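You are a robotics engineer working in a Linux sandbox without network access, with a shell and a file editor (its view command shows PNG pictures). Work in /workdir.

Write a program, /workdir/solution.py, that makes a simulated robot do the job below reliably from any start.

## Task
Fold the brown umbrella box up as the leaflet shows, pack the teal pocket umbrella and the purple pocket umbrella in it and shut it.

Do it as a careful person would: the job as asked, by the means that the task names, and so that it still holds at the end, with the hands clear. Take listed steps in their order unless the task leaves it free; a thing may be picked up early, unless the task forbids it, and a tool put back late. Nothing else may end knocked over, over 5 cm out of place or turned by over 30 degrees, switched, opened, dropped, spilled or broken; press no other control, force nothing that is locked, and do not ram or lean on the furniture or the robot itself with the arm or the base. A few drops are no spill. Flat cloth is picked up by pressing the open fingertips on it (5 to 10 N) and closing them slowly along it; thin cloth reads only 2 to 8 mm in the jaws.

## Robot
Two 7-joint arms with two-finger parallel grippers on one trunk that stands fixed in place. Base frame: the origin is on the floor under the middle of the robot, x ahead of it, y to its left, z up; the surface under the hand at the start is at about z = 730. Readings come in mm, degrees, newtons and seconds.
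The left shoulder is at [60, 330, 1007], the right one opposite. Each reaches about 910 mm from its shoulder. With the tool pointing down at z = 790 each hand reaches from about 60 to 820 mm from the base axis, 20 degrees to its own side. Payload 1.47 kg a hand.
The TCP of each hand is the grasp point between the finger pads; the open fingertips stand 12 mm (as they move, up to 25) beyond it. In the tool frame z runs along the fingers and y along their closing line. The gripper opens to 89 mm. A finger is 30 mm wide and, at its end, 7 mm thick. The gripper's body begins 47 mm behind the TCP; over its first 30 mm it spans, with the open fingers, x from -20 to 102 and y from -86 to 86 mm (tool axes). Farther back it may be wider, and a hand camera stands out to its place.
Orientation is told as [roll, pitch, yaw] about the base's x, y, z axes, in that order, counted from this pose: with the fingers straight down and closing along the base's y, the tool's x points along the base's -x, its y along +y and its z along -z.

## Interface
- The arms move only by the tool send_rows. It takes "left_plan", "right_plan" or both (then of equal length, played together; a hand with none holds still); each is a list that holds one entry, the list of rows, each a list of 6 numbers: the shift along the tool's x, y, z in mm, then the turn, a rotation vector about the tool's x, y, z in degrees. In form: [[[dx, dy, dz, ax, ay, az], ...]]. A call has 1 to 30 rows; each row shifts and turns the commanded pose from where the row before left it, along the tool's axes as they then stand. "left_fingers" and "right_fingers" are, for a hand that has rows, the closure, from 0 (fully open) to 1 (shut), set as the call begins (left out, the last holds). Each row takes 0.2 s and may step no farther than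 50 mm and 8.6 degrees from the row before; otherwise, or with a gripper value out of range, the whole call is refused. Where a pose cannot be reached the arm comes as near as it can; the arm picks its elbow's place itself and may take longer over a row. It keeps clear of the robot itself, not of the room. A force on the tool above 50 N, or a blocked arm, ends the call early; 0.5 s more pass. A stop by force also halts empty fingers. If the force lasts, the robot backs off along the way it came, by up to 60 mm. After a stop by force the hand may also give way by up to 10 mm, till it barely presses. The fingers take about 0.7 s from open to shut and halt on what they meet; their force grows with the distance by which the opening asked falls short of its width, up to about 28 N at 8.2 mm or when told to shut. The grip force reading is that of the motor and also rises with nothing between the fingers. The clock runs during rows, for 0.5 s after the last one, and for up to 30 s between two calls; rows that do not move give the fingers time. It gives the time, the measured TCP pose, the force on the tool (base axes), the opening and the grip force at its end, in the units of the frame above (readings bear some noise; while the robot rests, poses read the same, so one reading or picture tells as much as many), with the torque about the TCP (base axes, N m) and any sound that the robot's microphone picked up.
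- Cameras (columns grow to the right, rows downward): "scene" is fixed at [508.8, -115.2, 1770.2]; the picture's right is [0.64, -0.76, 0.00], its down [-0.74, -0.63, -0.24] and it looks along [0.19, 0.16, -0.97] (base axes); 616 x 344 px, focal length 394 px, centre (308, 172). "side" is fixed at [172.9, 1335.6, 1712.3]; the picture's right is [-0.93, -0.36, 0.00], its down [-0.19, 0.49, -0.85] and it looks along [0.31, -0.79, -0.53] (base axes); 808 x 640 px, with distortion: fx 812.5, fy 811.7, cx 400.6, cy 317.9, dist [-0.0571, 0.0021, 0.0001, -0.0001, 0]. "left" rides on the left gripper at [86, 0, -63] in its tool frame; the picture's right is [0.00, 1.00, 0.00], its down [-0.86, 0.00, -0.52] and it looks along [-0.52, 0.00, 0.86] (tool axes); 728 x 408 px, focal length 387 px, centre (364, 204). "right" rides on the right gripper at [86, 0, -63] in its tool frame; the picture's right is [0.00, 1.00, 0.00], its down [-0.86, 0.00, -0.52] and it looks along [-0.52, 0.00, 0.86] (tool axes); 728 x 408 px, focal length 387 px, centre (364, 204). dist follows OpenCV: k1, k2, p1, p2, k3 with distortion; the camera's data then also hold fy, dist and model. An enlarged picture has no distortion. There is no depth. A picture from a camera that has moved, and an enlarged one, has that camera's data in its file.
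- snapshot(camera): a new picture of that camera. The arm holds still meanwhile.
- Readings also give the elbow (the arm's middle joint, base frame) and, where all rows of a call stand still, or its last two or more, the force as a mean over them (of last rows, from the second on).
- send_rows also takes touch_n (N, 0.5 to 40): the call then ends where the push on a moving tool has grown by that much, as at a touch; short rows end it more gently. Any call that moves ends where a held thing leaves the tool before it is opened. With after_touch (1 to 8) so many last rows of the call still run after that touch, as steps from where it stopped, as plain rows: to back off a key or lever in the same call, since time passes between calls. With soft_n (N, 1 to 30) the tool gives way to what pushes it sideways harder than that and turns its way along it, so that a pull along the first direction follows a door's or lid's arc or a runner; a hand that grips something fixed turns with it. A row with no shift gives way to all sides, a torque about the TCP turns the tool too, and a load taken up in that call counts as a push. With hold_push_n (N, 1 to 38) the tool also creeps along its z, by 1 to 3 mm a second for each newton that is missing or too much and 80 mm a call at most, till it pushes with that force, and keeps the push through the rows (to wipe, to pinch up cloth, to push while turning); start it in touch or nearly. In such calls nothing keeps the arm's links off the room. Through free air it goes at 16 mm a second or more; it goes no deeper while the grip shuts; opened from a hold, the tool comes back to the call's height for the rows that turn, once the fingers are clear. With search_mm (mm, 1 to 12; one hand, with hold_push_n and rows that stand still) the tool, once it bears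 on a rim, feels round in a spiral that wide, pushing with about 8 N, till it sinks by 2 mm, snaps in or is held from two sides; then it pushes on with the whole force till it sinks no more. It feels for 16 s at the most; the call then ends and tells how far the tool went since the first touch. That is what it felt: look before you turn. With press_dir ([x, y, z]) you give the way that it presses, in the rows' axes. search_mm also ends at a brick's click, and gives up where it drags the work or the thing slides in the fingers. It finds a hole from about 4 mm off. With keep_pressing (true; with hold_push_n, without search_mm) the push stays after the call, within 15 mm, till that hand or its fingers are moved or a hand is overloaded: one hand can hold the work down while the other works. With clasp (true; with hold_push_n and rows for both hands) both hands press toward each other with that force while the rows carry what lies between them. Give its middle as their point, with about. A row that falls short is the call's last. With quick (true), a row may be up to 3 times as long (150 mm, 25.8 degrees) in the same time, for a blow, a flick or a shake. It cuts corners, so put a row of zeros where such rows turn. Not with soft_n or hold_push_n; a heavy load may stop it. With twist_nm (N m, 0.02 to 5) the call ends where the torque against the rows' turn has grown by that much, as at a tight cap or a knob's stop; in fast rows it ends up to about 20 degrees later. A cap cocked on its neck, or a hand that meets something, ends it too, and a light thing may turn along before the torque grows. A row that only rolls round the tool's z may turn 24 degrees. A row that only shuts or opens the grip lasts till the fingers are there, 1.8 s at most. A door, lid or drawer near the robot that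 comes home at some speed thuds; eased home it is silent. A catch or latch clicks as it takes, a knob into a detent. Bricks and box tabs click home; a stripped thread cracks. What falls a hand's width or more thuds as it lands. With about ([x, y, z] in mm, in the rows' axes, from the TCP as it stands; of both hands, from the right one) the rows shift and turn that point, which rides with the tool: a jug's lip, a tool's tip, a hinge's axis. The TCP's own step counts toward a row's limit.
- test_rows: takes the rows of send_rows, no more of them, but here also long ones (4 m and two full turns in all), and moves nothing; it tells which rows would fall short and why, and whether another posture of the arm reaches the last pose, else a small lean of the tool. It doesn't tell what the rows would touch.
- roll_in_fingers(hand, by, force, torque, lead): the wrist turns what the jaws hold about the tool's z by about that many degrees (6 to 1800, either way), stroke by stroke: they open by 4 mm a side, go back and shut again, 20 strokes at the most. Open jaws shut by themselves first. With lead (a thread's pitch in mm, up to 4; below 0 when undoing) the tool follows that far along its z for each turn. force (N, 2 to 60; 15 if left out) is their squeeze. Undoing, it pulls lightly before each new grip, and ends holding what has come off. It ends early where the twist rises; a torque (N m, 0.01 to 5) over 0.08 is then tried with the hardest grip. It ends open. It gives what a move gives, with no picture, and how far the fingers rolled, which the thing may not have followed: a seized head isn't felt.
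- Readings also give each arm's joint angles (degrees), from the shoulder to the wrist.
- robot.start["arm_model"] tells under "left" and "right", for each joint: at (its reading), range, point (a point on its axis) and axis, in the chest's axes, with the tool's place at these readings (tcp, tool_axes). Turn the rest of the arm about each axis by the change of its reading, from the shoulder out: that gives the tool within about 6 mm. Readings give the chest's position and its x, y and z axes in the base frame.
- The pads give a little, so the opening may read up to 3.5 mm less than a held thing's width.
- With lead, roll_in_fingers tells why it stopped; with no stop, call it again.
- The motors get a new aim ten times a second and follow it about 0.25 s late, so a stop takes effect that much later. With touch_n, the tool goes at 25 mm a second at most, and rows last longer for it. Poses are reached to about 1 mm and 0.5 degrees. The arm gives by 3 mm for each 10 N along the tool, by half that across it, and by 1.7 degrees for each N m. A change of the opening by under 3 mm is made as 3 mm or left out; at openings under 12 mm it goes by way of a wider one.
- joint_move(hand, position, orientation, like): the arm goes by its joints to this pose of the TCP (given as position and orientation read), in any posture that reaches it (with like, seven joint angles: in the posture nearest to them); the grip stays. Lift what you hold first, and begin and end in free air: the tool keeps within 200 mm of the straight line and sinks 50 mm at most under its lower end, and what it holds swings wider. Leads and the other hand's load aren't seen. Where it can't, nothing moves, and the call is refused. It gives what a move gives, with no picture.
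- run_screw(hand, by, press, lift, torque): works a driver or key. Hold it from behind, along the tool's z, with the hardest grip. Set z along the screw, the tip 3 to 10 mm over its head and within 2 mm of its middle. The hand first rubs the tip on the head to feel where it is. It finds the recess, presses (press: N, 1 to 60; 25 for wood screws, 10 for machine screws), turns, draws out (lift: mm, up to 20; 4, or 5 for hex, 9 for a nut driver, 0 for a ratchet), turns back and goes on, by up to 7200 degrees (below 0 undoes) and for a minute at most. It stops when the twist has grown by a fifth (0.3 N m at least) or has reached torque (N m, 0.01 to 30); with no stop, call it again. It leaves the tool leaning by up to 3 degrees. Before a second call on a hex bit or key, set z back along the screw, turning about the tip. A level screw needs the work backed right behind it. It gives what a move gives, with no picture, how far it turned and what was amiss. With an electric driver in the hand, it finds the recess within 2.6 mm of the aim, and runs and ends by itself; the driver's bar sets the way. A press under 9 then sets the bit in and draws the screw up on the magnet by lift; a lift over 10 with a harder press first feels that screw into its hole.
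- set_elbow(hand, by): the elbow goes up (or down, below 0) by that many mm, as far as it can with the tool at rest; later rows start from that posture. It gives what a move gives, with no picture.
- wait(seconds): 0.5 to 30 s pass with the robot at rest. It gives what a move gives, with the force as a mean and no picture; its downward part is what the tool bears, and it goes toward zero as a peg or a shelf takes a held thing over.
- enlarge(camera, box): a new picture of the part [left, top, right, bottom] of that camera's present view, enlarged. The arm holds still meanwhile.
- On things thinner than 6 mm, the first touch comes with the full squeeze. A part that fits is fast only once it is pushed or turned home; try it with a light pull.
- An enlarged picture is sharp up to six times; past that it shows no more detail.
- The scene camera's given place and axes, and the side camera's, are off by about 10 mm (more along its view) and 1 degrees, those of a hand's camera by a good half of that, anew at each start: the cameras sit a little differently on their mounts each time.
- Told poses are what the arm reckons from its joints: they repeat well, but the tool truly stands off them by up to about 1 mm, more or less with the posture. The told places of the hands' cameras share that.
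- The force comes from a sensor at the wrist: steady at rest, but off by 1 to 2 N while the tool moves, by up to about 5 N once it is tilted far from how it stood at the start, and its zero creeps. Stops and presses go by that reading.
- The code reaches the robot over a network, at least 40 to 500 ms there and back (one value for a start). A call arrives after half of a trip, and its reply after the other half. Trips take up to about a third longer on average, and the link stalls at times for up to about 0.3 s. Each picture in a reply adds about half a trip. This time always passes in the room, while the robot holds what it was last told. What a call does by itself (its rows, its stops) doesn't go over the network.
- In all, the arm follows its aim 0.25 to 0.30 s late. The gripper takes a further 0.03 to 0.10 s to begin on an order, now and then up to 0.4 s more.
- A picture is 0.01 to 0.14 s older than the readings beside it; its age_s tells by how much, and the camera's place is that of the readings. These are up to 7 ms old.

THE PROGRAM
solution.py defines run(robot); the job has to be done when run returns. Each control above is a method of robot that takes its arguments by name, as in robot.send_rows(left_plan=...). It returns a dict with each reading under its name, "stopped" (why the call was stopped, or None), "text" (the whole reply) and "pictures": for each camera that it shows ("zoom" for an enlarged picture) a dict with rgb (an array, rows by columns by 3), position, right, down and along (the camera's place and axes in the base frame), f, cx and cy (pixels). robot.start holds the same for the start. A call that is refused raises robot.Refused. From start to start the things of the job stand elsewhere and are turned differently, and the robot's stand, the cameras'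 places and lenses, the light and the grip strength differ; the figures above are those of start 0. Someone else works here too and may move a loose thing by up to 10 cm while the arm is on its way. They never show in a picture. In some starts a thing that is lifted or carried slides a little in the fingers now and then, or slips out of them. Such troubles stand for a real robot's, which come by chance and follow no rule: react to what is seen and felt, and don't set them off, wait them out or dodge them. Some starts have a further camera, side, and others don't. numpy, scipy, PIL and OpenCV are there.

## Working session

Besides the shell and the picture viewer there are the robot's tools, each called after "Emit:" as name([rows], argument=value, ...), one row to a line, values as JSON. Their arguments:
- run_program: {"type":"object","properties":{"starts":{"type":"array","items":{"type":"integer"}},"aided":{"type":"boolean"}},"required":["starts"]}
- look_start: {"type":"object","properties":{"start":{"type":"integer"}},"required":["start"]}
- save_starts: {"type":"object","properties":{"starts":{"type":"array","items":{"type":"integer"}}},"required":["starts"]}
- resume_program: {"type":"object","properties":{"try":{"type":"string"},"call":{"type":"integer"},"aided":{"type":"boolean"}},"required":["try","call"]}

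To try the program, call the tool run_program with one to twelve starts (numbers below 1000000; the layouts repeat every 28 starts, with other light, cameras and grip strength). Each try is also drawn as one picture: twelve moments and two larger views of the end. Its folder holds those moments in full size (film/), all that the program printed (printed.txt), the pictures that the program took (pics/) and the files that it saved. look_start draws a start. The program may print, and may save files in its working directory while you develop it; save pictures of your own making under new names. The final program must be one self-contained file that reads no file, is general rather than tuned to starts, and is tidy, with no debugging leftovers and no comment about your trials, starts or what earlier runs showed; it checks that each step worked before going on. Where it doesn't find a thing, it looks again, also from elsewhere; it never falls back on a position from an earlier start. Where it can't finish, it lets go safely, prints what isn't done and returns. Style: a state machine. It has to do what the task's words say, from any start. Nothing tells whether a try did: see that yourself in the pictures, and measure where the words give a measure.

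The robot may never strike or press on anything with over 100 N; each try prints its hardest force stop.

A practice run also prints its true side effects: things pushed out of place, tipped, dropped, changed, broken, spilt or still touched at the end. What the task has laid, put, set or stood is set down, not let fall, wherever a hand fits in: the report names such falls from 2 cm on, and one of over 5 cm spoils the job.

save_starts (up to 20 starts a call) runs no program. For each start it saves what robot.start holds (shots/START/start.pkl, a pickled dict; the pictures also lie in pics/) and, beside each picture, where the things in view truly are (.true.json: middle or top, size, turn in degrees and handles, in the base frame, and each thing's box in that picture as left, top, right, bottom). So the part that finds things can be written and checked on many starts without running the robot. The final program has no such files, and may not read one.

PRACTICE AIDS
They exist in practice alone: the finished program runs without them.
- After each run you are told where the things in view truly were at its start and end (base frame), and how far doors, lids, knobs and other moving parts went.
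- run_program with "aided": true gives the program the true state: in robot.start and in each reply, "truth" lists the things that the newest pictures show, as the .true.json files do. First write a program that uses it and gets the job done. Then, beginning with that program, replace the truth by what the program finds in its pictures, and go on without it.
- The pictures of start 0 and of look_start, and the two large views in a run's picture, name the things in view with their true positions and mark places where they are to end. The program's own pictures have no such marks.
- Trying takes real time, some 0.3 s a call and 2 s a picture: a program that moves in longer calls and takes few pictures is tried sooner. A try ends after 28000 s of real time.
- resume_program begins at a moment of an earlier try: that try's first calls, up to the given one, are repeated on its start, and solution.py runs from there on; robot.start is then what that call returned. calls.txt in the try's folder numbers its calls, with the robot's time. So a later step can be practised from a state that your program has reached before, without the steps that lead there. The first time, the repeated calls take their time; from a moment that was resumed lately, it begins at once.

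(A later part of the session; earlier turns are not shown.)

```bash
cd /workdir; for s in 9 21; do echo "--- $s"; awk '/==== shut/{c++} c==1' runs/033_start$s/log.txt | grep -v " pic " | head -22 | cut -c1-230; done; for s in 0 3 9 ; do grep "==== inspect" runs/033_start$s/log.txt | awk '{print $8,$10}' | sed -n '1p;2p;5p;9p;11p;13p;14p;15p;16p;17p' ; echo; done
```

```text
--- 9
==== shut call 339 t644 cpu21 None
   #340 t647 L -83.9,0.3,53.9 F-0.2,0.0,0.3 g0 R 241.1,-1.0,69.8 F-0.8,0.0,-0.3 g0 
   #341 t648 L -83.8,0.1,27.6 F-0.4,-0.2,0.1 g0 
   #342 t653 R 35.6,-0.5,127.6 F1.1,0.1,0.3 g0 bw=91 lid=28 box=420,94,731/-89/0 teal=421,113,747/1/0 purple=420,58,747/1/0
   #343 t656 R -6.5,-0.6,81.8 F-0.4,0.0,1.4 g0 lwg=87 lid=67 rbe=90 rwg=87
   #344 t659 L -71.0,-0.6,52.4 F-4.7,0.8,0.0 g0 f=94 lid=65
   #345 t661 L -69.6,-0.3,49.6 F-4.5,-0.7,0.2 g0 R -10.9,0.6,65.4 F2.6,0.1,2.9 g0 bw=89 f=98 lid=79
   #346 t662 L -114.1,0.3,68.5 F-0.3,-0.2,0.1 g0 f=95
   #347 t664 R -11.6,-0.0,51.7 F0.0,0.1,0.4 g0 [right hand out of reach,: row 5 (row 5: joint 1, 7 at its end (1 is at the shoulder); short by 4.0 mm and 0.0 degrees)] bw=87 f=90 lid=89
get_clear()
let_go(left)
   #348 t665 L -114.6,0.1,98.5 F-0.1,-0.2,0.0 g0 
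let_go(right)
   #349 t666 R -11.5,0.5,94.3 F-0.6,0.1,-0.3 g0 f=89
==== look_round call 349 t666 cpu21 None
==== inspect call 349 t666 cpu21 J 18,-8,-11,149,37,42,69 | 174,-57,-104,100,-58,73,174
find_box()
   #350 t668 L -99.5,0.9,176.9 F-0.3,-0.1,0.2 g89 R 214.3,1.1,207.8 F-0.3,0.0,0.1 g88 
   fit 420.3,93.7,730.1,-89.3 err 0.3,0.3/-0.3 sure sd 0.3,0.2,0.2 ag 1.00,1.00 bw=86(-1) lid=92(+3) f=70(-20) lbe=89(+4) lwg=84(-3) rbe=89(-1) rwg=84(-4)
END t668
--- 21
==== shut call 286 t603 cpu18 None
   #287 t606 L 240.0,-0.9,70.2 F0.2,-0.4,0.2 g0 R -83.1,-0.1,53.3 F0.2,-0.4,0.1 g0 
   #288 t608 R -82.8,-0.3,37.9 F-0.7,-0.1,0.9 g0 STOP touch purple=519,-116,747/1/0
get_clear()
let_go(left)
   #289 t610 L 240.4,-0.2,100.6 F-0.0,-0.4,-0.4 g0 
let_go(right)
   #290 t611 R -82.6,-0.2,95.3 F-0.0,-0.4,0.0 g0 
==== look_round call 290 t611 cpu18 None
==== inspect call 290 t611 cpu18 J 32,13,-10,121,3,46,110 | 112,-59,-97,126,-46,50,129
find_box()
   #291 t613 L 214.5,0.1,206.9 F0.2,-0.3,-0.2 g89 R -100.2,0.0,176.0 F0.1,-0.5,0.3 g88 
   fit 519.3,-93.8,730.2,90.9 err 0.2,-0.3/-0.1 UNSURE sd 0.3,0.2,0.2 ag 0.43,0.55 bw=98(+57) lid=91(+86) f=85(+5) lbe=85(+1) lwg=82(+2) rbe=89(+4) rwg=76(-2)
   fit 519.4,-93.8,730.2,90.8 err 0.2,-0.4/-0.2 sure sd 0.3,0.2,0.2 ag 0.92,0.97 bw=26(-15) lid=25(+21) f=86(+6) lbe=85(+1) lwg=82(+2) rbe=88(+3) rwg=75(-3)
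   #294 t625 
END t625
57,42,-49,87,34,66,91 69,65,-82,85,64,85,77
74,34,-55,113,35,52,120 56,62,-64,76,71,87,50
69,18,-46,125,19,43,100 97,52,-80,119,80,70,70
37,49,-32,75,27,64,92 55,63,-60,72,74,76,80
51,12,-32,112,7,58,105 87,39,-76,120,46,59,-13
61,12,-37,108,8,63,111 81,41,-76,123,74,70,55
50,4,-34,117,2,60,106 79,38,-68,95,37,72,4
57,9,-35,111,6,62,110 78,32,-68,103,32,68,-1
61,38,-24,78,16,67,125 72,32,-74,124,64,67,51

60,44,-44,80,31,68,103 152,-28,-135,103,-24,58,117
80,36,-50,106,34,54,139 151,-50,-126,91,-21,64,81
71,22,-43,120,21,46,105 140,-27,-116,130,-11,31,118
38,51,-28,69,24,65,98 160,-56,-127,83,-28,52,122
28,17,-16,100,5,63,10 132,-24,-107,114,-27,62,128
40,32,-0,101,26,36,110 131,-29,-115,124,-36,49,129
27,17,-5,123,43,38,79 126,-29,-96,112,-31,68,132
33,27,-1,88,0,66,32 107,-26,-88,117,-29,66,121
30,20,-4,97,2,63,26 121,-25,-95,114,-27,66,127
24,12,-11,126,41,43,74 174,-43,-119,90,-39,70,152

45,18,-22,110,8,54,110 81,31,-67,112,34,59,88
38,28,-16,105,10,48,79 94,24,-64,131,62,35,101
38,1,-8,141,0,38,120 138,-14,-104,142,9,24,113
28,28,-10,103,6,49,107 58,39,-42,99,56,56,78
12,-2,15,141,1,41,28 101,-7,-72,128,-8,55,122
11,-13,11,139,3,54,111 104,-40,-87,117,-42,71,35
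15,-13,7,138,2,54,112 104,-38,-88,118,-40,70,33
27,17,18,126,22,25,116 106,-5,-85,143,-8,38,116
23,-1,2,146,46,32,77 107,-31,-70,128,-32,67,142
28,7,7,115,-1,58,36 91,-40,-63,134,-38,71,137
```

```bash
cd /workdir; ls; wc -l src/*.py; cat src/a_head.py src/b_model.py
```

```text
dev
exp.py
exp_side.py
pics
runs
shots
solution.py
src
start0
tools
view
   41 src/a_head.py
   96 src/b_model.py
  258 src/c_vision.py
  143 src/d_arms.py
  385 src/e_job.py
  297 src/f_states.py
 1220 total
"""Fold the umbrella box, pack both umbrellas and shut it.

Box frame: origin under the middle of the base, u toward the lid, v to its left, z up.
Lengths are in mm, angles in degrees, forces in N.
"""
import re
from collections import Counter
from itertools import combinations

import cv2
import numpy as np
from numpy.lib.stride_tricks import sliding_window_view
from scipy.ndimage import map_coordinates
from scipy.spatial.transform import Rotation

HANDS = ('left', 'right')
SIGN = {'left': 1, 'right': -1}
OTHER = {'left': 'right', 'right': 'left'}
UP = np.array([0.0, 0.0, 1.0])


class Trouble(Exception):
    """A step did not work out."""


def turned(vector):
    return Rotation.from_rotvec(vector, degrees=True).as_matrix()


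def about_z(angle):
    return turned([0, 0, angle])


def heading(angle):
    return np.array([np.cos(np.radians(angle)), np.sin(np.radians(angle))])


def wrapped(angle, period=360):
    return (angle + period / 2) % period - period / 2


# ---------------------------------------------------------------- shapes

CARD = 2.6
MID = CARD / 2
SIDE_V, EAR_U, WALL_U, WING_V, FLAP_U = 101.5, 63.2, 66.6, 97.0, 232.6
WALL_HEIGHT = 45.5


def mirrored(half):
    return half + [(u, -v) for u, v in reversed(half)]


def blank():
    """The panels, parents first: (parent, point on the crease, way to the free edge, outline)."""
    panels = {
        'base': (None, None, None, mirrored([(-WALL_U, SIDE_V), (WALL_U, SIDE_V)])),
        'front wall': ('base', (-WALL_U, 0), (-1, 0), mirrored([(-109.5, 102.8), (-WALL_U, 102.8)])),
        'wall top': ('front wall', (-109.5, 0), (-1, 0), mirrored([(-116.5, 99), (-109.5, 99)])),
        'inner wall': ('wall top', (-116.5, 0), (-1, 0), mirrored([(-156, 95.7), (-116.5, 98.7)])),
        'back wall': ('base', (WALL_U, 0), (1, 0), mirrored([(WALL_U, 102), (109.7, 102)])),
        'lid': ('back wall', (109.7, 0), (1, 0), mirrored([(109.7, WING_V), (FLAP_U, WING_V)])),
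        'flap': ('lid', (FLAP_U, 0), (1, 0), mirrored([(FLAP_U, 92), (267, 80.5)])),
    }
    for hand, s in SIGN.items():
        def flipped(outline):
            return [(u, s * v) for u, v in outline]
        side = hand + ' side'
        panels[side] = ('base', (0, s * SIDE_V), (0, s), flipped(
            [(-63.8, SIDE_V), (-63.8, 144.5), (63.8, 144.5), (63.8, SIDE_V)]))
        panels[hand + ' front ear'] = (side, (-EAR_U, 0), (-1, 0), flipped(
            [(-EAR_U, 104.5), (-117.7, 104.5), (-117.7, 132.5), (-99, 142), (-EAR_U, 142)]))
        panels[hand + ' back ear'] = (side, (EAR_U, 0), (1, 0), flipped(
            [(EAR_U, 104.5), (113, 104.5), (113, 132.5), (94, 142), (EAR_U, 142)]))
        panels[hand + ' wing'] = ('lid', (0, s * WING_V), (0, s), flipped(
            [(116, WING_V), (117, 104), (122, 111), (130, 118), (140, 124.5), (154, 131.3), (212.5, 131.3),
             (225.5, WING_V)]))
        panels[hand + ' tab'] = ('inner wall', None, None, flipped(
            [(-156, 39), (-159, 41), (-159, 71.5), (-156, 73.5)]))
    return panels


PANELS = blank()
SPLITS = np.cumsum([2 * len(panel[3]) for panel in PANELS.values()])[:-1]


def panel_frames(folds):
    """Where each panel lies in the box frame, as (rotation, shift) of its flat outline."""
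    frames = {None: (np.eye(3), np.zeros(3))}
    for name, (parent, point, way, _) in PANELS.items():
        axes, shift = frames[parent]
        if folds.get(name):
            pivot = np.array([*point, MID])
            bend = turned(np.array([way[1], -way[0], 0]) * folds[name])
            axes, shift = axes @ bend, shift + axes @ (pivot - bend @ pivot)
        frames[name] = axes, shift
    return frames


def box_solids(folds):
    frames = panel_frames(folds)
    return [np.array([(u, v, z) for z in (0, CARD) for u, v in panel[3]]) @ frames[name][0].T + frames[name][1]
            for name, panel in PANELS.items()]


def box_points(folds):
    """Points spread evenly over the card."""
    frames, points = panel_frames(folds), []
    for name, panel in PANELS.items():
        corners = np.float32(panel[3])
        grid = np.mgrid[-155:270:10, -145:150:10].reshape(2, -1).T
        flat = [(u, v, MID) for u, v in grid.tolist() if cv2.pointPolygonTest(corners, (u, v), False) > 0]
        points.append(np.reshape(flat, (-1, 3)) @ frames[name][0].T + frames[name][1])
    return np.vstack(points)


def placed(points, place):
    """Points of a thing's own frame in the base frame; place is (x, y, z, yaw)."""
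    return np.asarray(points, float) @ about_z(place[3]).T + place[:3]


def within(points, place):
    """Points of the base frame in a thing's own frame."""
    return (np.asarray(points, float) - place[:3]) @ about_z(place[3])


def patch(u_range, v_range):
    return np.array([(u, v, 0) for u in u_range for v in v_range], float)


def clearance(zones, umbrella):
    """The least distance between an umbrella and convex zones on the table; below 0 where they overlap."""
    rim = placed(patch(np.linspace(-85, 85, 18), (-23, 0, 23)), umbrella)[:, :2].tolist()
    hulls = [cv2.convexHull(np.float32(zone[:, :2])) for zone in zones]
    return -max(cv2.pointPolygonTest(hull, point, True) for hull in hulls for point in rim)
```

```bash
cd /workdir; cat src/d_arms.py
```

```text
# ---------------------------------------------------------------- moving

# A pose is [x, y, z, tilt about x, tilt about y, yaw] of the TCP. The yaw isn't wrapped: the left wrist
# winds from 0 up to about 300, the right one down to about -300.
DOWN = np.diag([-1.0, 1.0, -1.0])
OPEN, TIP = 88.8, 24.0


def tool_axes(pose):
    return turned([pose[3], pose[4], 0]) @ about_z(pose[5]) @ DOWN


def tip_length(gap):
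    """How far the fingertips stand beyond the TCP at an opening."""
    return np.sqrt(55.0 ** 2 - (gap / 2 - 8.94) ** 2) - 30.04


def upright(position, yaw):
    return np.array([*position, 0, 0, yaw], float)


def shifted(pose, shift):
    return pose + np.r_[shift, 0, 0, 0]


def mid_winding(hand, position):
    """The yaw, in the hand's own sense, at which the wrist's last joint is in the middle of its range."""
    return 180 + np.degrees(np.arctan2(SIGN[hand] * position[1] - 330, position[0] - 60))


def spare_reach(hand, pose):
    """Below 0 where an upright pose near the table is too far or too wound up."""
    stretch = np.hypot(pose[0] - 60, SIGN[hand] * pose[1] - 330)
    return min(700 - stretch, 3 * (mid_winding(hand, pose) + 172 - SIGN[hand] * pose[5]))


class Arms:
    """Both hands: where they are told to be, and what they last read."""

    def __init__(self, robot):
        self.robot, self.reading = robot, robot.start
        self.aim = {hand: self.pose(hand) for hand in HANDS}
        self.heard = ''

    def pose(self, hand):
        turn = Rotation.from_euler('xyz', self.reading[hand + '_orientation'], degrees=True).as_matrix()
        tilt = np.cross(UP, turn[:, 2])
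        tilt *= np.degrees(1 / np.sinc(np.arccos(min(turn[2, 2], 1)) / np.pi))
        flat = turned(-tilt) @ turn
        position = self.reading[hand + '_position']
        wound = SIGN[hand] * (mid_winding(hand, position) + self.reading[hand + '_joint angles'][6])
        return np.array([*position, *tilt[:2], wound + wrapped(np.degrees(np.arctan2(flat[1, 0], flat[0, 0])) - wound)])

    def place_of(self, hand, point=(0, 0, TIP)):
        pose = self.pose(hand)
        return pose[:3] + tool_axes(pose) @ point

    def force(self, hand):
        return np.array(self.reading.get(hand + '_mean force', self.reading[hand + '_ft_force']))

    def gap(self, hand):
        return self.reading[hand + '_finger_gap']

    def adopt(self, *hands):
        """Take the measured poses as the aims, after calls that change these by themselves."""
        for hand in hands:
            self.aim[hand] = self.pose(hand)

    def note(self, reading):
        self.reading = reading
        self.heard += reading.get('heard', '')

    def wait(self, seconds):
        self.note(self.robot.wait(seconds=seconds))

    def steps(self, paths, step, turn):
        """The aims of all rows, the hands' waypoints being reached together."""
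        aims = {hand: [self.aim[hand]] for hand in paths}
        for k in range(max(map(len, paths.values()))):
            legs = {hand: path[min(k, len(path) - 1)] - aims[hand][-1] for hand, path in paths.items()}
            count = max(max(np.linalg.norm(leg[:3]) / step, np.linalg.norm(leg[3:]) / turn, 1) for leg in legs.values())
            shares = np.linspace(0, 1, int(np.ceil(count)) + 1)[1:]
            for hand, leg in legs.items():
                aims[hand] += list(aims[hand][-1] + np.outer(shares, leg))
        return {hand: rest[1:] for hand, rest in aims.items()}

    @staticmethod
    def rows(aims):
        rows = []
        for start, end in zip(aims, aims[1:]):
            back = tool_axes(start).T
            turn = Rotation.from_matrix(back @ tool_axes(end)).as_rotvec(degrees=True)
            rows.append(np.r_[back @ (end[:3] - start[:3]), turn].tolist())
        return rows

    def move_both(self, paths, gaps=None, step=45, turn=7.5, **options):
        """Go through waypoints, given by hand. Returns whether a touch ended the move."""
        aims = self.steps({hand: np.reshape(path, (-1, 6)) for hand, path in paths.items()}, step, turn)
        options.update({hand + '_fingers': float(np.clip(1 - gap / OPEN, 0, 1)) for hand, gap in (gaps or {}).items()})
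        while any(aims.values()):
            parts = {hand: [self.aim[hand]] + rest[:30] for hand, rest in aims.items()}
            plans = {hand + '_plan': [self.rows(part)] for hand, part in parts.items()}
            self.note(self.robot.send_rows(**plans, **options))
            stopped, done = self.reading['stopped'] or '', 30
            self.aim.update({hand: part[-1] for hand, part in parts.items()})
            if stopped:
                self.adopt(*HANDS)
                row = re.search(r'row (\d+)', stopped)
                done = int(row.group(1)) if row else 1
            if "on the row's line" in stopped:
                for hand, part in parts.items():
                    leg = part[done] - part[done - 1]
                    share = (self.aim[hand] - part[done - 1])[:3] @ leg[:3] / max(leg[:3] @ leg[:3], 1e-6)
                    self.aim[hand] = part[done - 1] + np.r_[leg[:3] * share, 0, 0, 0]
                return True
            if stopped and 'held thing left' not in stopped:
                raise Trouble(stopped)
            if any('out of reach' in key for key in self.reading):
                self.adopt(*HANDS)
                raise Trouble('a pose is out of reach')
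            if stopped:
                rest = {hand: rest[done - 1:] for hand, rest in aims.items()}
                aims = self.steps(rest, step, turn)
            else:
                aims = {hand: rest[30:] for hand, rest in aims.items()}
        return False

    def move(self, hand, path, gap=None, **options):
        return self.move_both({hand: path}, None if gap is None else {hand: gap}, **options)

    def grip(self, hand, gap, rows=3):
        self.move(hand, [self.aim[hand]] * rows, gap)
        return self.gap(hand)

    def press(self, hand, path, force):
        """Bear straight down through a path, and keep doing so."""
        down = (tool_axes(self.aim[hand]).T @ -UP).tolist()
        self.move(hand, path, hold_push_n=force, press_dir=down, keep_pressing=True)

    def lift(self, hand, height):
        self.move(hand, [shifted(self.aim[hand], UP * height)] * 2)
```

```bash
cd /workdir; cat src/e_job.py
```

```text
# ---------------------------------------------------------------- the job

UMBRELLAS = ('teal', 'purple')
CLEAR = 75
ROLLED = {'front wall': 52, 'wall top': 58, 'inner wall': 35}
LOCKED = {'front wall': 90, 'wall top': 90, 'inner wall': 90, 'left side': 90, 'right side': 90,
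          'left front ear': 90, 'right front ear': 90}


def is_locked(folds):
    return folds['front wall'] > 85


def loose(folds):
    return [name for name, angle in folds.items() if angle and not (is_locked(folds) and name in LOCKED)]


class Workplace:
    """What is known of the table, the box and the umbrellas, and the looks that keep it so."""

    def __init__(self, robot):
        self.robot, self.arms = robot, Arms(robot)
        self.mounts = {camera: np.zeros(10) for camera in (*HANDS, 'scene')}
        self.box = np.array([550.0, 0.0, 730.0, 0.0])
        self.folds, self.rivals = dict.fromkeys(PANELS, 0.0), []
        self.edge = None
        self.umbrellas, self.packed = {}, set()
        self.load = None

    @property
    def lid_side(self):
        """1 or -1 once the box is turned with its lid to the left or right, else 0."""
        turn = self.box[3] - self.edge[1]
        return int(np.sign(turn)) if is_locked(self.folds) and abs(turn) > 50 else 0

    def expect(self, folds):
        """Note what a step should bring about, and what the next look may find instead."""
        self.rivals = [{name: self.folds[name] + share * (angle - self.folds[name]) for name, angle in folds.items()}
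                       for share in np.linspace(0, 1, 6)]
        self.rivals += [{name: angle} for name in folds for angle in range(0, 91, 15)]
        self.folds = {**self.folds, **folds}

    def at(self, u, v, z, yaw, lean=(0, 0), point=(0, 0, TIP)):
        """The pose that puts a point of the tool at a place in the box frame, the hand leaning toward (u, v)."""
        tilt = about_z(self.box[3]) @ (-lean[1], lean[0], 0)
        pose = np.r_[placed((u, v, z), self.box), tilt[:2], self.box[3] + yaw]
        return shifted(pose, -tool_axes(pose) @ point)

    def where(self, hand, point=(0, 0, TIP)):
        return within(self.arms.place_of(hand, point), self.box)

    def easy_yaw(self, hand, u, v):
        """Camera outward, or as near to it as the wrist winds."""
        s = SIGN[hand]
        wanted = 270 * s - 90 * self.lid_side
        limit = mid_winding(hand, placed((u, v, 0), self.box)) + 164
        return s * min(s * wanted, limit - s * self.box[3])

    def lookout(self, hand, higher=0):
        """Where a hand waits, with its camera on the box."""
        s = SIGN[hand]
        if not self.lid_side:
            u, v, z = 30, 135 * s, 165
        elif s == self.lid_side:
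            u, v, z = 215, 0, 195
        else:
            u, v, z = -100, 0, 165
        return self.at(u, v, z + higher, self.easy_yaw(hand, u, v))

    def park(self, higher=0):
        self.arms.move_both({hand: [self.lookout(hand, higher)] * 2 for hand in HANDS}, dict.fromkeys(HANDS, OPEN))

    def view(self, camera):
        return View(self.robot.snapshot(camera=camera)['pictures'][camera], self.mounts[camera])

    def refit(self, views, place):
        """Fit the box from a rough place on, and keep the result if the pictures bear it out."""
        folds = self.folds
        for _ in range(4):
            place, folds, sure = fit_box(views, place, folds, loose(folds))
            better = better_folds(views, place, folds, self.rivals)
            if not better:
                break
            folds = {**folds, **better}
        if sure:
            self.box, self.folds = place, folds
        return sure

    def find_box(self):
        """Look with both hands clear; search wider and from higher up if the box isn't where it was."""
        for higher in (0, 110, 0, 60, 160, 0):
            before = self.box
            self.park(higher)
            views = [self.view(hand) for hand in HANDS]
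            found = self.refit(views, before) or self.refit(views, search_box(views, self.folds, before, 150, 45))
            if found and not higher and np.abs(self.box - before).max() < 25:
                return
        raise Trouble('the box was not found')

    def check_box(self, hand):
        """One more look by the free hand, just before it sets to work."""
        place, _, sure = fit_box([self.view(hand)], self.box, self.folds, loose(self.folds))
        if not sure or np.abs(place - self.box).max() > 10:
            raise Trouble('the box is not where it was')
        self.box = place

    def find_umbrella(self, colour):
        """Look from above where the umbrella was, then round about."""
        last = self.umbrellas.get(colour, self.box + (0, 280 if colour == 'teal' else -280, 0, 0))
        spots = [(last, 175), (last, 300), (None, 300)] + [(np.array([500, y]), 330) for y in (330, -330, 100, -100)]
        for spot, height in spots:
            if spot is None:
                spot = find_umbrella(self.view('scene'), colour, self.box[2])
            if spot is not None:
                found = self.look_down(colour, spot, height)
                if found is not None and (height > 200 or np.abs(found - spot)[:2].max() > 40):
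                    found = self.look_down(colour, found, 175)
                if found is not None:
                    self.umbrellas[colour] = found
                    return found
        raise Trouble(f'the {colour} umbrella was not found')

    def hand_for(self, place):
        middle = placed((60, 0, 0), self.box)[1] if self.lid_side else self.box[1]
        return 'left' if place[1] > middle else 'right'

    def look_down(self, colour, spot, height):
        hand = self.hand_for(spot)
        pose = upright((min(spot[0] + 0.15 * height + 15, 690), spot[1], self.box[2] + height + 25), 180 * SIGN[hand])
        self.arms.move_both({hand: [pose] * 2, OTHER[hand]: self.aside(OTHER[hand], pose)}, {hand: OPEN})
        return find_umbrella(self.view(hand), colour, self.box[2])

    def aside(self, hand, other_pose):
        """A waiting place well away from the other hand."""
        pose, s = self.lookout(hand), SIGN[hand]
        pose[1] = s * max(s * pose[1], s * other_pose[1] + 260)
        return pose


class Handling(Workplace):
    """The hands' single deeds."""

    def descend(self, hand, pose, touch=4):
        if self.arms.move(hand, pose, step=5, touch_n=touch):
            raise Trouble('a finger met something on its way down')

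    def feel_floor(self, hand, pose, point=(0, 0, TIP)):
        """Go down to the table or the card on it; returns the height at which it was met."""
        if not self.arms.move(hand, pose, step=4, touch_n=2.5) or self.where(hand, point)[2] > 8:
            raise Trouble('a finger did not come down where it should')
        return self.where(hand, point)[2]

    def hold(self, hand, u, v, lean):
        """Press the card to the table with shut fingers, the hand leaning out of the other's way."""
        arms, yaw = self.arms, self.easy_yaw(hand, u, v)
        corner = (15, 0, TIP)
        arms.move(hand, [self.at(u, v, z, yaw, lean) for z in (CLEAR + 25, 45)], 0)
        self.feel_floor(hand, self.at(u, v, -3, yaw, lean), corner)
        arms.press(hand, [arms.aim[hand]] * 4, 14)
        force = arms.force(hand)
        relief = force * (1, 1, 0) * min(17 / max(force[2], 5), 1.5)
        arms.press(hand, [shifted(arms.aim[hand], relief * min(k / 3, 1)) for k in range(1, 7)], 28)

    def hold_side(self, hand):
        """Pinch a side wall upright and press its foot down."""
        arms, s = self.arms, SIGN[hand]
        arms.move(hand, [self.at(25, 103.5 * s, z, 180 * s) for z in (CLEAR + 25, 60)], 34)
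        self.descend(hand, self.at(25, 103 * s, 10, 180 * s))
        arms.move(hand, [self.at(25, 101 * s, 10, 180 * s)] * 2, 14)
        self.feel_floor(hand, self.at(25, 101 * s, -3, 180 * s))
        if not 1 < arms.grip(hand, 0) < 6:
            raise Trouble('the side wall is not between the fingers')
        arms.press(hand, [arms.aim[hand]] * 5, 20)

    def let_go(self, hand):
        """Release a pinched wall, or stop pressing, and rise."""
        arms = self.arms
        arms.adopt(hand)
        if 1 < arms.gap(hand) < 30:
            arms.grip(hand, arms.gap(hand) + 30, 2)
        arms.lift(hand, max(CLEAR + 20 - self.where(hand)[2], 30))
        arms.adopt(hand)

    def slide(self, hand, grip, yaw, goal, pivot, widths):
        """Pinch a standing wall at grip (u, v, z) and slide the box to a goal; the point at u = pivot goes straight."""
        arms = self.arms
        arms.move(hand, [self.at(*grip[:2], z, yaw) for z in (CLEAR + 25, 60)], 40)
        self.descend(hand, self.at(*grip, yaw))
        if not widths[0] < arms.grip(hand, 0, 4) < widths[1]:
            raise Trouble('the wall is not between the fingers')
        path = [upright(placed(grip, place) + UP * TIP, place[3] + yaw) for place in self.way(self.box, goal, pivot)]
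        try:
            arms.move(hand, path + path[-1:], step=25)
        finally:
            pose = arms.pose(hand)
            self.box = np.r_[(pose[:3] - about_z(pose[5] - yaw) @ grip)[:2], self.box[2], pose[5] - yaw]
        self.let_go(hand)

    @staticmethod
    def way(start, goal, pivot):
        ends = [np.r_[placed((pivot, 0, 0), place), place[3]] for place in (start, goal)]
        return [place - np.r_[pivot * heading(place[3]), 0, 0] for place in np.linspace(*ends, 16)]

    def fold_up(self, hand, crease, way, width, yaw, over, gap, radius):
        """Raise a flat panel by its cut edge and crease it well past upright, so that it stays up.

        A fingertip's corner slips off the edge as the panel rises. So one finger starts it, and the hand rolls
        and twists to hand it over to the other finger's side, which by then reaches below the edge.
        """
        arms, corner = self.arms, (-15, 0, tip_length(gap))

        def pose(out, z, roll=0, twist=0):
            return self.at(*np.add(crease, np.multiply(way, out)), z, yaw - twist,
                           roll * heading(yaw - twist + 90), corner)

        def behind(angle, push=2):
            cos, sin = heading(angle)
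            return pose(radius * cos + (MID - push) * sin, MID + radius * sin - (MID - push) * cos)

        arms.move(hand, [pose(width + 11, CLEAR), pose(width + 8, 40, 0, 3)], gap)
        floor = self.feel_floor(hand, pose(width + 7, -6, 0, 3), corner)
        rise = floor + (gap / 2 + 3) / 5.1
        arms.move(hand, [pose(width - 7, floor - 0.6, 0, 3)] * 2, step=6)
        arms.move(hand, [pose(width - 7, rise, -8, 3)] * 2 + [pose(width - 8, rise, -8, -3)] * 2, step=3, turn=3)
        arc = [pose(width * heading(a)[0] + MID * heading(a)[1] - (7 if a < 50 else 4),
                    min(width * heading(a)[1] - 7, radius - 2), 0, -3 * (a < 25)) for a in (20, 30, 45, 60, 75, 90)]
        arms.move(hand, arc, step=5, turn=4)
        arms.move(hand, [behind(a) for a in (*range(100, over, 10), over, over)], step=8)
        push = 2
        for _ in range(4 if np.linalg.norm(arms.force(hand)) > 2 else 0):
            u, v, z = self.where(hand, corner) - (*crease, MID)
            reached = np.degrees(np.arctan2(z, np.dot((u, v), way)) + MID / radius)
            push = np.clip(push + np.radians(over - reached) * radius * 1.2 * (abs(over - reached) > 1), 0, 8)
            arms.move(hand, [behind(over, push)] * 7, step=5)
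        back = [behind(a, 0) for a in range(over - 10, 89, -15)]
        arms.move(hand, back + [pose(22, radius + 2), pose(22, CLEAR)], step=20)

    def fold_ear(self, hand, end, over):
        """Sweep an ear (end: -1 front, 1 back) round its upright crease with shut fingers."""
        arms, s = self.arms, SIGN[hand]
        corners = np.array([(i * u, j * v) for u, v in ((6.1, 15), (13.2, 8)) for i in (1, -1) for j in (1, -1)])

        def pose(angle, away=0, z=22):
            along, normal = heading(angle) * (end, -s), heading(angle)[::-1] * (end, s)
            weights = np.exp(-corners @ normal / 2)
            contact = weights @ corners / weights.sum()
            centre = (EAR_U * end, (SIDE_V + 2) * s) + along * (38 - 0.6 * contact @ along)
            return self.at(*centre + normal * (MID + away - (corners @ normal).min()), z, 270 * s)

        arms.move(hand, [pose(-30, 8, CLEAR), pose(-30, 8, 55)], 0)
        self.descend(hand, pose(-30, 8))
        arms.move(hand, [pose(a) for a in (*range(-15, over, 15), over, over)], step=10)
        arms.wait(4)
        arms.move(hand, [pose(a, 2) for a in range(over - 15, 89, -20)] + [pose(85, 3), pose(85, 3, CLEAR)], step=20)

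    def true_up_side(self, hand):
        s = SIGN[hand]
        path = [(122, CLEAR), (120, 28), (100, 28), (100, 28), (100, 28), (115, 28), (115, CLEAR)]
        self.arms.move(hand, [self.at(0, s * v, z, 270 * s, point=(-15, 0, TIP)) for v, z in path], 0, step=15)

    def roll_front(self, hand):
        """Raise the front panels by the edge that overhangs the table, and roll them in over the ears."""
        arms, s, holder = self.arms, SIGN[hand], OTHER[hand]

        def pose(u, z):
            return self.at(u, 25 * s, z, 270 * s, (0, 10 * s))

        arms.move(hand, [pose(-182, CLEAR + 15), pose(-178, 35)], 0)
        self.descend(hand, pose(-176, -16))
        box, held = self.box, arms.place_of(holder)
        arc = [pose(-WALL_U - 10.7 - heading(a) @ (89.4, MID), 89.4 * heading(a)[1] - 16)
               for a in (0, 0, 5, 10, 15, 20, 30, 45, 60, 75, 90)]
        arms.move(hand, arc, step=7)
        path = [(-52, 73), (-37, 72), (-30, 61), (-28, 49), (-27, 39), (-30, 30)]
        arms.move(hand, [pose(*p) for p in path for _ in range(3)], step=6)
        self.box = box + np.r_[(arms.place_of(holder) - held)[:2], 0, 0]
        arms.move(hand, [pose(*p) for p in ((-34, 24), (-38, 18), (-42, 13), (-45, 10)) for _ in range(3)], step=6)
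        arms.wait(5)
        arms.move(hand, [pose(-35, 12), pose(-25, 30), pose(-25, CLEAR + 5)], step=10)

    def lock_front(self, hand):
        """Gather the rolled walls between the jaws, squeeze them home and press the tabs into their slots.

        The tabs scrape over the base and the pads' friction holds them down on it. So the hand leans in
        before it squeezes and straightens as it does, which lifts the inner wall.
        """
        arms, s = self.arms, SIGN[hand]

        def pose(inner, z, gap, lean=0):
            return self.at(inner - gap / 2, 28 * s, z, 270 * s, (lean, 0), (0, 0, tip_length(gap)))

        arms.move(hand, [pose(-70, CLEAR + 5, 50)] * 2, 50)
        arms.move(hand, [pose(*p, 50) for p in ((-67, 60), (-50, 54), (-42, 44), (-41, 35), (-41, 35))], step=4)
        for inner, z, gap in ((-41, 33, 40), (-40, 30, 31)):
            arms.move(hand, [pose(inner, z, gap)] * 2, gap)
        arms.move(hand, [pose(-39, 22, 31), pose(-41, 15, 31, 4)], step=3, turn=2)
        for _ in range(3):
            arms.move(hand, [pose(-43, 8.5, 31, 9)] * 3, 31, step=3, turn=2)
            arms.move(hand, [pose(-49, 9, 22, 9)] * 2, 0)
            arms.move(hand, [pose(-57, 9.5, 14, 0), pose(-60, 9.5, 10, -2)] + [pose(-60, 9.5, 10, 0)] * 5, step=2, turn=1.5)
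            if arms.gap(hand) < 14:
                break
        arms.move(hand, [pose(-43, 10, 40)] * 3, 40)
        arms.move(hand, [pose(-43, 60, 40), self.at(-62, 40 * s, 62, 270 * s)], step=25)
        arms.grip(hand, 0, 4)
        arms.move(hand, self.at(-62, 40 * s, 35, 270 * s), step=4, touch_n=20)
        arms.move(hand, [self.at(-62, 40 * s, 65, 270 * s), self.at(-62, 70 * s, 90, 270 * s)])

    def lift_lid(self, hand):
        """Tip the lid up by its flap, far enough for a finger to get under it afterwards."""
        arms, s = self.arms, SIGN[hand]

        def pose(angle, z=7):
            cos, sin = heading(angle)
            return self.at(WALL_U + 166 * cos - (z - MID) * sin, 0, MID + 166 * sin + (z - MID) * cos, 90 * s, (-angle, 0))

        arms.move(hand, [pose(0, CLEAR + 15), pose(0, 48)], 30)
        self.descend(hand, pose(0))
        if not 1 < arms.grip(hand, 0) < 6:
            raise Trouble('the flap is not between the fingers')
        arms.move(hand, [pose(a) for a in range(5, 41, 5)], step=13)
        arms.wait(3)
        arms.move(hand, [pose(a) for a in (35, 30, 25, 20)], step=20)
        arms.grip(hand, 30, 2)
        arms.move(hand, pose(20, 60))

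    def against_lid(self, hand, u, z):
        return self.at(u, 0, z, 180 * SIGN[hand], point=(-15, 0, TIP))

    def crank(self, hand, angles):
        """Poses that push back wall and lid up as one, by the lid's far edge."""
        return [self.against_lid(hand, WALL_U - 1 + heading(a) @ (167.3, MID), 167.3 * heading(a)[1] - 20) for a in angles]

    def grasp(self, colour):
        """Take an umbrella by its middle; returns the hand that holds it."""
        arms = self.arms
        place = self.find_umbrella(colour)
        hand = self.hand_for(place)
        pose = upright(place[:3] + UP * (10 + tip_length(46)), 180 * SIGN[hand] + wrapped(place[3], 180))
        arms.move(hand, [shifted(pose, UP * z) for z in (150, 45)], 70)
        self.descend(hand, pose)
        if not 41 < arms.grip(hand, 0, 4) < 50:
            arms.grip(hand, 70)
            raise Trouble(f'the {colour} umbrella is not between the fingers')
        self.load = hand, pose
        return hand

    def still_holding(self):
        if not 41 < self.arms.gap(self.load[0]) < 50:
            self.load = None
            raise Trouble('an umbrella slipped from the fingers')

    def carry(self, end, height=None):
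        """Take the load across to above a pose, by default just clear of the box on that hand's side."""
        arms, hand = self.arms, self.load[0]
        if height is None:
            height = np.vstack(box_solids(self.folds))[:, 2].max() + 30 if SIGN[hand] == self.lid_side else 72
        path = [np.r_[pose[:2], self.box[2] + height + tip_length(46), pose[3:]] for pose in (arms.aim[hand], end, end)]
        arms.move_both({hand: path, OTHER[hand]: self.aside(OTHER[hand], end)}, step=35)
        self.still_holding()

    def set_down(self, pose):
        """Lower the load toward a pose till it rests, and open just enough to leave it."""
        arms, hand = self.arms, self.load[0]
        arms.move(hand, pose, step=4, touch_n=4)
        self.still_holding()
        self.load = None
        arms.grip(hand, arms.gap(hand) + 5)
        arms.move(hand, shifted(arms.aim[hand], UP * 45), step=15)
        arms.lift(hand, 130)

    def get_clear(self):
        """After trouble: put a load back where it was taken, and raise both hands."""
        self.arms.adopt(*HANDS)
        for _ in range(3):
            try:
                if self.load:
                    self.still_holding()
                    self.carry(self.load[1])
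                    self.set_down(shifted(self.load[1], UP * -8))
                for hand in sorted(HANDS, key=self.arms.gap):
                    self.let_go(hand)
                return
            except (Trouble, self.robot.Refused):
                self.arms.adopt(*HANDS)
```

```bash
cd /workdir; cat src/f_states.py
```

```text
WING_OVER, FLAP_OVER = 135, 150


class Job(Handling):
    """The state machine. After every step, inspect sees what has come of it and names the next state."""

    def __init__(self, robot):
        super().__init__(robot)
        self.places = {}
        self.step, self.part, self.goal, self.zones = 'survey', None, None, []

    def survey(self):
        arms, start = self.arms, self.robot.start['pictures']
        first = [View(start[camera], self.mounts[camera]) for camera in self.mounts]
        self.box = search_box(first, {}, self.box, 250, 90)
        x, y, z = self.box[:3]
        views = {hand: [] for hand in HANDS}
        for dx, dy, height, yaw in ((-90, 160, 270, 5), (50, 200, 250, 180), (40, 140, 260, 270), (20, 120, 150, 270)):
            poses = {hand: [upright((x + dx, y + s * dy, z + height), s * yaw)] * 2 for hand, s in SIGN.items()}
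            arms.move_both(poses, dict.fromkeys(HANDS, OPEN))
            for hand in HANDS:
                views[hand].append(self.view(hand))
        every = views['left'] + views['right']
        self.box, mounts, sure = calibrate(views, search_box(every, {}, self.box, 150, 45))
        if not sure:
            raise Trouble('the blank was not seen clearly')
        for hand in HANDS:
            self.mounts[hand][:] = mounts[hand]
        self.edge = find_table_edge(every, self.box[2])
        if self.edge is None:
            raise Trouble('the edge of the table was not found')
        for colour in UMBRELLAS:
            seen = [place for place in (find_umbrella(view, colour, self.box[2]) for view in every) if place is not None]
            self.umbrellas[colour] = seen[0] if seen else self.find_umbrella(colour)
        return 'inspect'

    def next_step(self):
        """The first step of the leaflet that is still to do, and the side or the umbrella that it is about."""
        folds = self.folds

        def lagging(least, *panels):
            return [hand for hand in HANDS if min(folds[f'{hand} {panel}'] for panel in panels) < least]

        if not is_locked(folds):
            if folds['wall top'] > 30:
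                return 'lock', 'left'
            if lagging(70, 'side'):
                return 'side', max(lagging(70, 'side'), key=self.ease)
            if lagging(62, 'front ear', 'back ear'):
                return 'ears', lagging(62, 'front ear', 'back ear')[0]
            return 'front', 'left'
        if self.lid_slope() < 8:
            if lagging(55, 'wing'):
                return 'wing', lagging(55, 'wing')[0]
            if folds['flap'] < 55:
                return 'flap', None
        if self.lid_slope() < 33:
            return 'back_wall', None
        waiting = [colour for colour in UMBRELLAS if colour not in self.packed]
        if waiting:
            return 'pack', max(waiting, key=lambda colour: within(self.umbrellas[colour][:3], self.box)[0])
        return 'shut' if self.lid_slope() < 172 else 'done', None

    def lid_slope(self):
        return self.folds['back wall'] + self.folds['lid']

    def ease(self, hand):
        """How well a hand gets at its side of the blank."""
        s = SIGN[hand]
        reach = min(spare_reach(hand, self.at(0, v * s, 0, 273 * s)) for v in (90, 172))
        zone = placed(patch((-45, 45), (0, 186 * s)), self.box)
        return min(reach, 0), min(6, *(clearance([zone], place) for place in self.umbrellas.values())), reach

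    def lane(self, width):
        """The place on the table's edge, as central as may be, where a lane runs in between the umbrellas."""
        x, yaw = self.edge

        def merit(place):
            room = min(clearance([placed(patch((0, 420), (-1, 1)), place)], u) for u in self.umbrellas.values())
            return min(room, width / 2), -abs(place[1])

        return max((np.array([x - y * np.tan(np.radians(yaw)), y, self.box[2], yaw]) for y in range(-110, 111, 2)), key=merit)

    def station(self):
        """Where the box has to be for the step, and the room that the hands need round it.

        It is folded with its front panels over the table's edge, then turned so that a hand reaches round the lid.
        """
        if self.step == 'side' and self.folds[OTHER[self.part] + ' side'] < 70:
            return self.box, patch((-45, 45), (0, 186 * SIGN[self.part]))
        if self.step in ('side', 'ears', 'front', 'lock', 'wing'):
            if 'folding' not in self.places:
                lane = self.lane(400)
                self.places['folding'] = np.r_[placed((np.clip(495 - lane[0], 85, 112), 0, 0), lane), lane[3]]
            return self.places['folding'], patch((-120, 225), (-183, 183))
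        if 'packing' not in self.places:
            lane = self.lane(440)
            side = 1 if lane[1] >= 0 else -1
            self.places['packing'] = np.r_[placed((118, -112 * side, 0), lane), lane[3] + 90 * side]
        return self.places['packing'], patch((-86, 310), (-60, 60))

    def inspect(self):
        self.find_box()
        self.step, self.part = self.next_step()
        if self.step == 'done':
            return 'done'
        self.goal, room = self.station()
        astray = np.linalg.norm((self.box - self.goal)[:2]) > 30 or abs(self.box[3] - self.goal[3]) > 7
        self.zones = [] if self.step in ('pack', 'shut') else [placed(room, self.goal if astray else self.box)]
        if astray:
            self.zones += [placed(np.vstack(box_solids(self.folds)), place) for place in self.way(self.box, self.goal, self.pivot())]
        return 'clear_way' if self.in_the_way() else 'bring' if astray else self.step

    def look_round(self):
        for colour in UMBRELLAS:
            if colour not in self.packed:
                self.find_umbrella(colour)
        return 'inspect'

    def pivot(self):
        return 100 if is_locked(self.folds) else 50

    def in_the_way(self):
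        return [colour for colour in UMBRELLAS
                if self.zones and colour not in self.packed and clearance(self.zones, self.umbrellas[colour]) < 4]

    def clear_way(self):
        """Put an umbrella that lies in the way of the work further out."""
        colour = self.in_the_way()[0]
        self.find_umbrella(colour)
        if colour in self.in_the_way():
            hand = self.grasp(colour)
            goal = np.r_[self.umbrellas[colour][:3], self.edge[1]]
            while clearance(self.zones, goal) < 25:
                goal[1] += 5 * SIGN[hand]
            end = upright((*goal[:2], self.load[1][2] - 8), 180 * SIGN[hand] + goal[3])
            self.carry(end, 22)
            self.set_down(end)
            self.umbrellas[colour] = goal
        return 'inspect'

    def bring(self):
        """Slide the box to its station by a wall that stands."""
        if is_locked(self.folds):
            hand = 'right' if self.box[3] + self.goal[3] > 0 else 'left'
            self.slide(hand, (-63, 0, 33 if self.packed else 17), 270 * SIGN[hand], self.goal, self.pivot(), (7, 14))
        else:
            hand = max(HANDS, key=lambda h: (self.folds[h + ' side'] > 70, self.ease(h)[2]))
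            self.slide(hand, (0, 103 * SIGN[hand], 17), 180 * SIGN[hand], self.goal, self.pivot(), (1, 6))
        return 'inspect'

    def side(self):
        hand, s = self.part, SIGN[self.part]
        self.hold(OTHER[hand], 0, -45 * s, (0, -20 * s))
        self.check_box(hand)
        self.expect({hand + ' side': 83})
        self.fold_up(hand, (0, SIDE_V * s), (0, s), 43, 270 * s, 142, 50, 35)
        self.let_go(OTHER[hand])
        return 'inspect'

    def ears(self):
        hand, s = self.part, SIGN[self.part]
        self.hold(OTHER[hand], 0, -30 * s, (0, -20 * s))
        self.check_box(hand)
        front, back = (self.folds[f'{hand} {ear} ear'] for ear in ('front', 'back'))
        self.expect({hand + ' front ear': 77, hand + ' back ear': 89})
        if front < 62:
            self.fold_ear(hand, -1, 135)
        if back < 62:
            self.fold_ear(hand, 1, 157)
        self.true_up_side(hand)
        self.let_go(OTHER[hand])
        return 'inspect'

    def front(self):
        hand = self.part
        self.hold_side(OTHER[hand])
        self.check_box(hand)
        self.expect(ROLLED)
        self.roll_front(hand)
        self.let_go(OTHER[hand])
        return 'inspect'

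    def lock(self):
        hand = self.part
        self.hold_side(OTHER[hand])
        self.check_box(hand)
        self.expect(LOCKED)
        self.lock_front(hand)
        self.let_go(OTHER[hand])
        return 'inspect'

    def wing(self):
        hand, s = self.part, SIGN[self.part]
        self.hold(OTHER[hand], 175, -35 * s, (0, -20 * s))
        self.check_box(hand)
        self.expect({hand + ' wing': 0.6 * WING_OVER})
        self.fold_up(hand, (182, WING_V * s), (0, s), 34, 270 * s, WING_OVER, 40, 26)
        self.let_go(OTHER[hand])
        return 'look_round' if hand == 'right' else 'inspect'

    def roles(self):
        """The hand on the lid's side and the one on the tray's."""
        return HANDS[::self.lid_side]

    def flap(self):
        hand, holder = self.roles()
        self.arms.move(hand, self.at(300, 0, 165, 180 * self.lid_side))
        self.hold(holder, 160, 0, (-20, 0))
        self.check_box(hand)
        self.expect({'flap': 0.6 * FLAP_OVER})
        self.fold_up(hand, (FLAP_U, 0), (1, 0), 34.5, 180 * self.lid_side, FLAP_OVER, 50, 27)
        self.let_go(holder)
        return 'inspect'

    def back_wall(self):
        hand, holder = self.roles()
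        self.hold(holder, -20, 0, (-25, 0))
        self.check_box(hand)
        lying = self.lid_slope() < 8
        self.expect({'back wall': 43, 'lid': 5})
        if lying:
            self.lift_lid(hand)
        self.arms.move(hand, [self.against_lid(hand, u, z) for u, z in ((250, 130), (246, 40))], 0)
        self.descend(hand, self.against_lid(hand, 244, 12))
        self.arms.move(hand, self.crank(hand, (12, 16, *range(20, 91, 5))) + [self.against_lid(hand, 35, 145)] * 2, step=17)
        self.arms.wait(4)
        self.arms.move(hand, [self.against_lid(hand, u, z) for u, z in ((70, 147), (120, 150), (170, 165), (200, 195))], step=25)
        self.let_go(holder)
        return 'inspect'

    def pack(self):
        """Lay an umbrella across the tray: the first along the back wall, the second before it."""
        colour = self.part
        entry, depth, rest = (-16, 30, -23) if self.packed else (28, 18, 41)
        hand = self.grasp(colour)

        def inside(u, z):
            return self.at(u, 0, z, 180 * SIGN[hand] - 90 * self.lid_side, point=(0, 0, tip_length(46)))

        self.view(hand)
        self.carry(inside(entry, 0))
        self.view(hand)
        self.arms.move(hand, inside(entry, 66), step=35)
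        self.descend(hand, inside(entry, depth))
        self.arms.move(hand, [inside(rest, depth)] * 2, step=6)
        self.set_down(inside(rest, 0))
        self.umbrellas[colour] = np.r_[placed((rest, 0, 0), self.box), self.box[3] + 90]
        self.find_umbrella(colour)
        self.packed.add(colour)
        return 'inspect'

    def shut(self):
        arms = self.arms
        hand, guide = self.roles()

        def guiding(u, z):
            return self.at(u, 0, z, -360 * self.lid_side, (-25, 0), (-15, 0, TIP))

        def on_lid(angle):
            cos, sin = heading(angle)
            return self.against_lid(hand, WALL_U - 95 * sin + MID * cos, 44.4 + 95 * cos + MID * sin)

        self.expect({'back wall': 88, 'lid': 91})
        arms.move_both({hand: [self.against_lid(hand, u, z) for u, z in ((245, 170), (225, 70))],
                        guide: [guiding(-90, 110), guiding(-70, 60)]}, dict.fromkeys(HANDS, 0))
        self.descend(guide, guiding(-69.5, 34))
        arms.move(hand, self.crank(hand, range(35, 91, 5)) + [on_lid(a) for a in (10, 20, 30)], step=16)
        if arms.move(hand, [on_lid(a) for a in (40, 50, 60, 68, 68)], step=8, touch_n=12):
            raise Trouble('the wings did not go in')
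        self.box = self.box + np.r_[-1.5 * heading(self.box[3]), 0, 0]
        arms.move(guide, [guiding(-73, 36), guiding(-73, 62), guiding(-54, 62), guiding(-54, 62)], step=8)
        arms.move_both({hand: [on_lid(a) for a in (72, 75, 79, 79)], guide: [guiding(-54, z) for z in (62, 60, 57, 57)]}, step=4)
        arms.move(guide, [guiding(-70, 60), guiding(-100, 75)], step=15)
        arms.move(hand, [on_lid(a) for a in (83, 87, 90, 92, 94)], step=4, touch_n=8)
        arms.wait(5)
        arms.move(hand, shifted(arms.aim[hand], UP * 10), step=3)
        arms.lift(hand, 100)
        return 'inspect'

    def work(self, state='survey'):
        tries = Counter()
        while state != 'done':
            tries[state, self.step, self.part] += 1
            if tries[state, self.step, self.part] > (12 if state in ('inspect', 'look_round') else 4):
                print(f'Not done: the step "{self.step}" did not work out, nor were the steps after it taken.')
                return
            try:
                state = getattr(self, state)()
            except (Trouble, self.robot.Refused) as trouble:
                print(f'{state}: {trouble}')
                self.get_clear()
                state = 'survey' if state == 'survey' else 'look_round'


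def run(robot):
    Job(robot).work()
```

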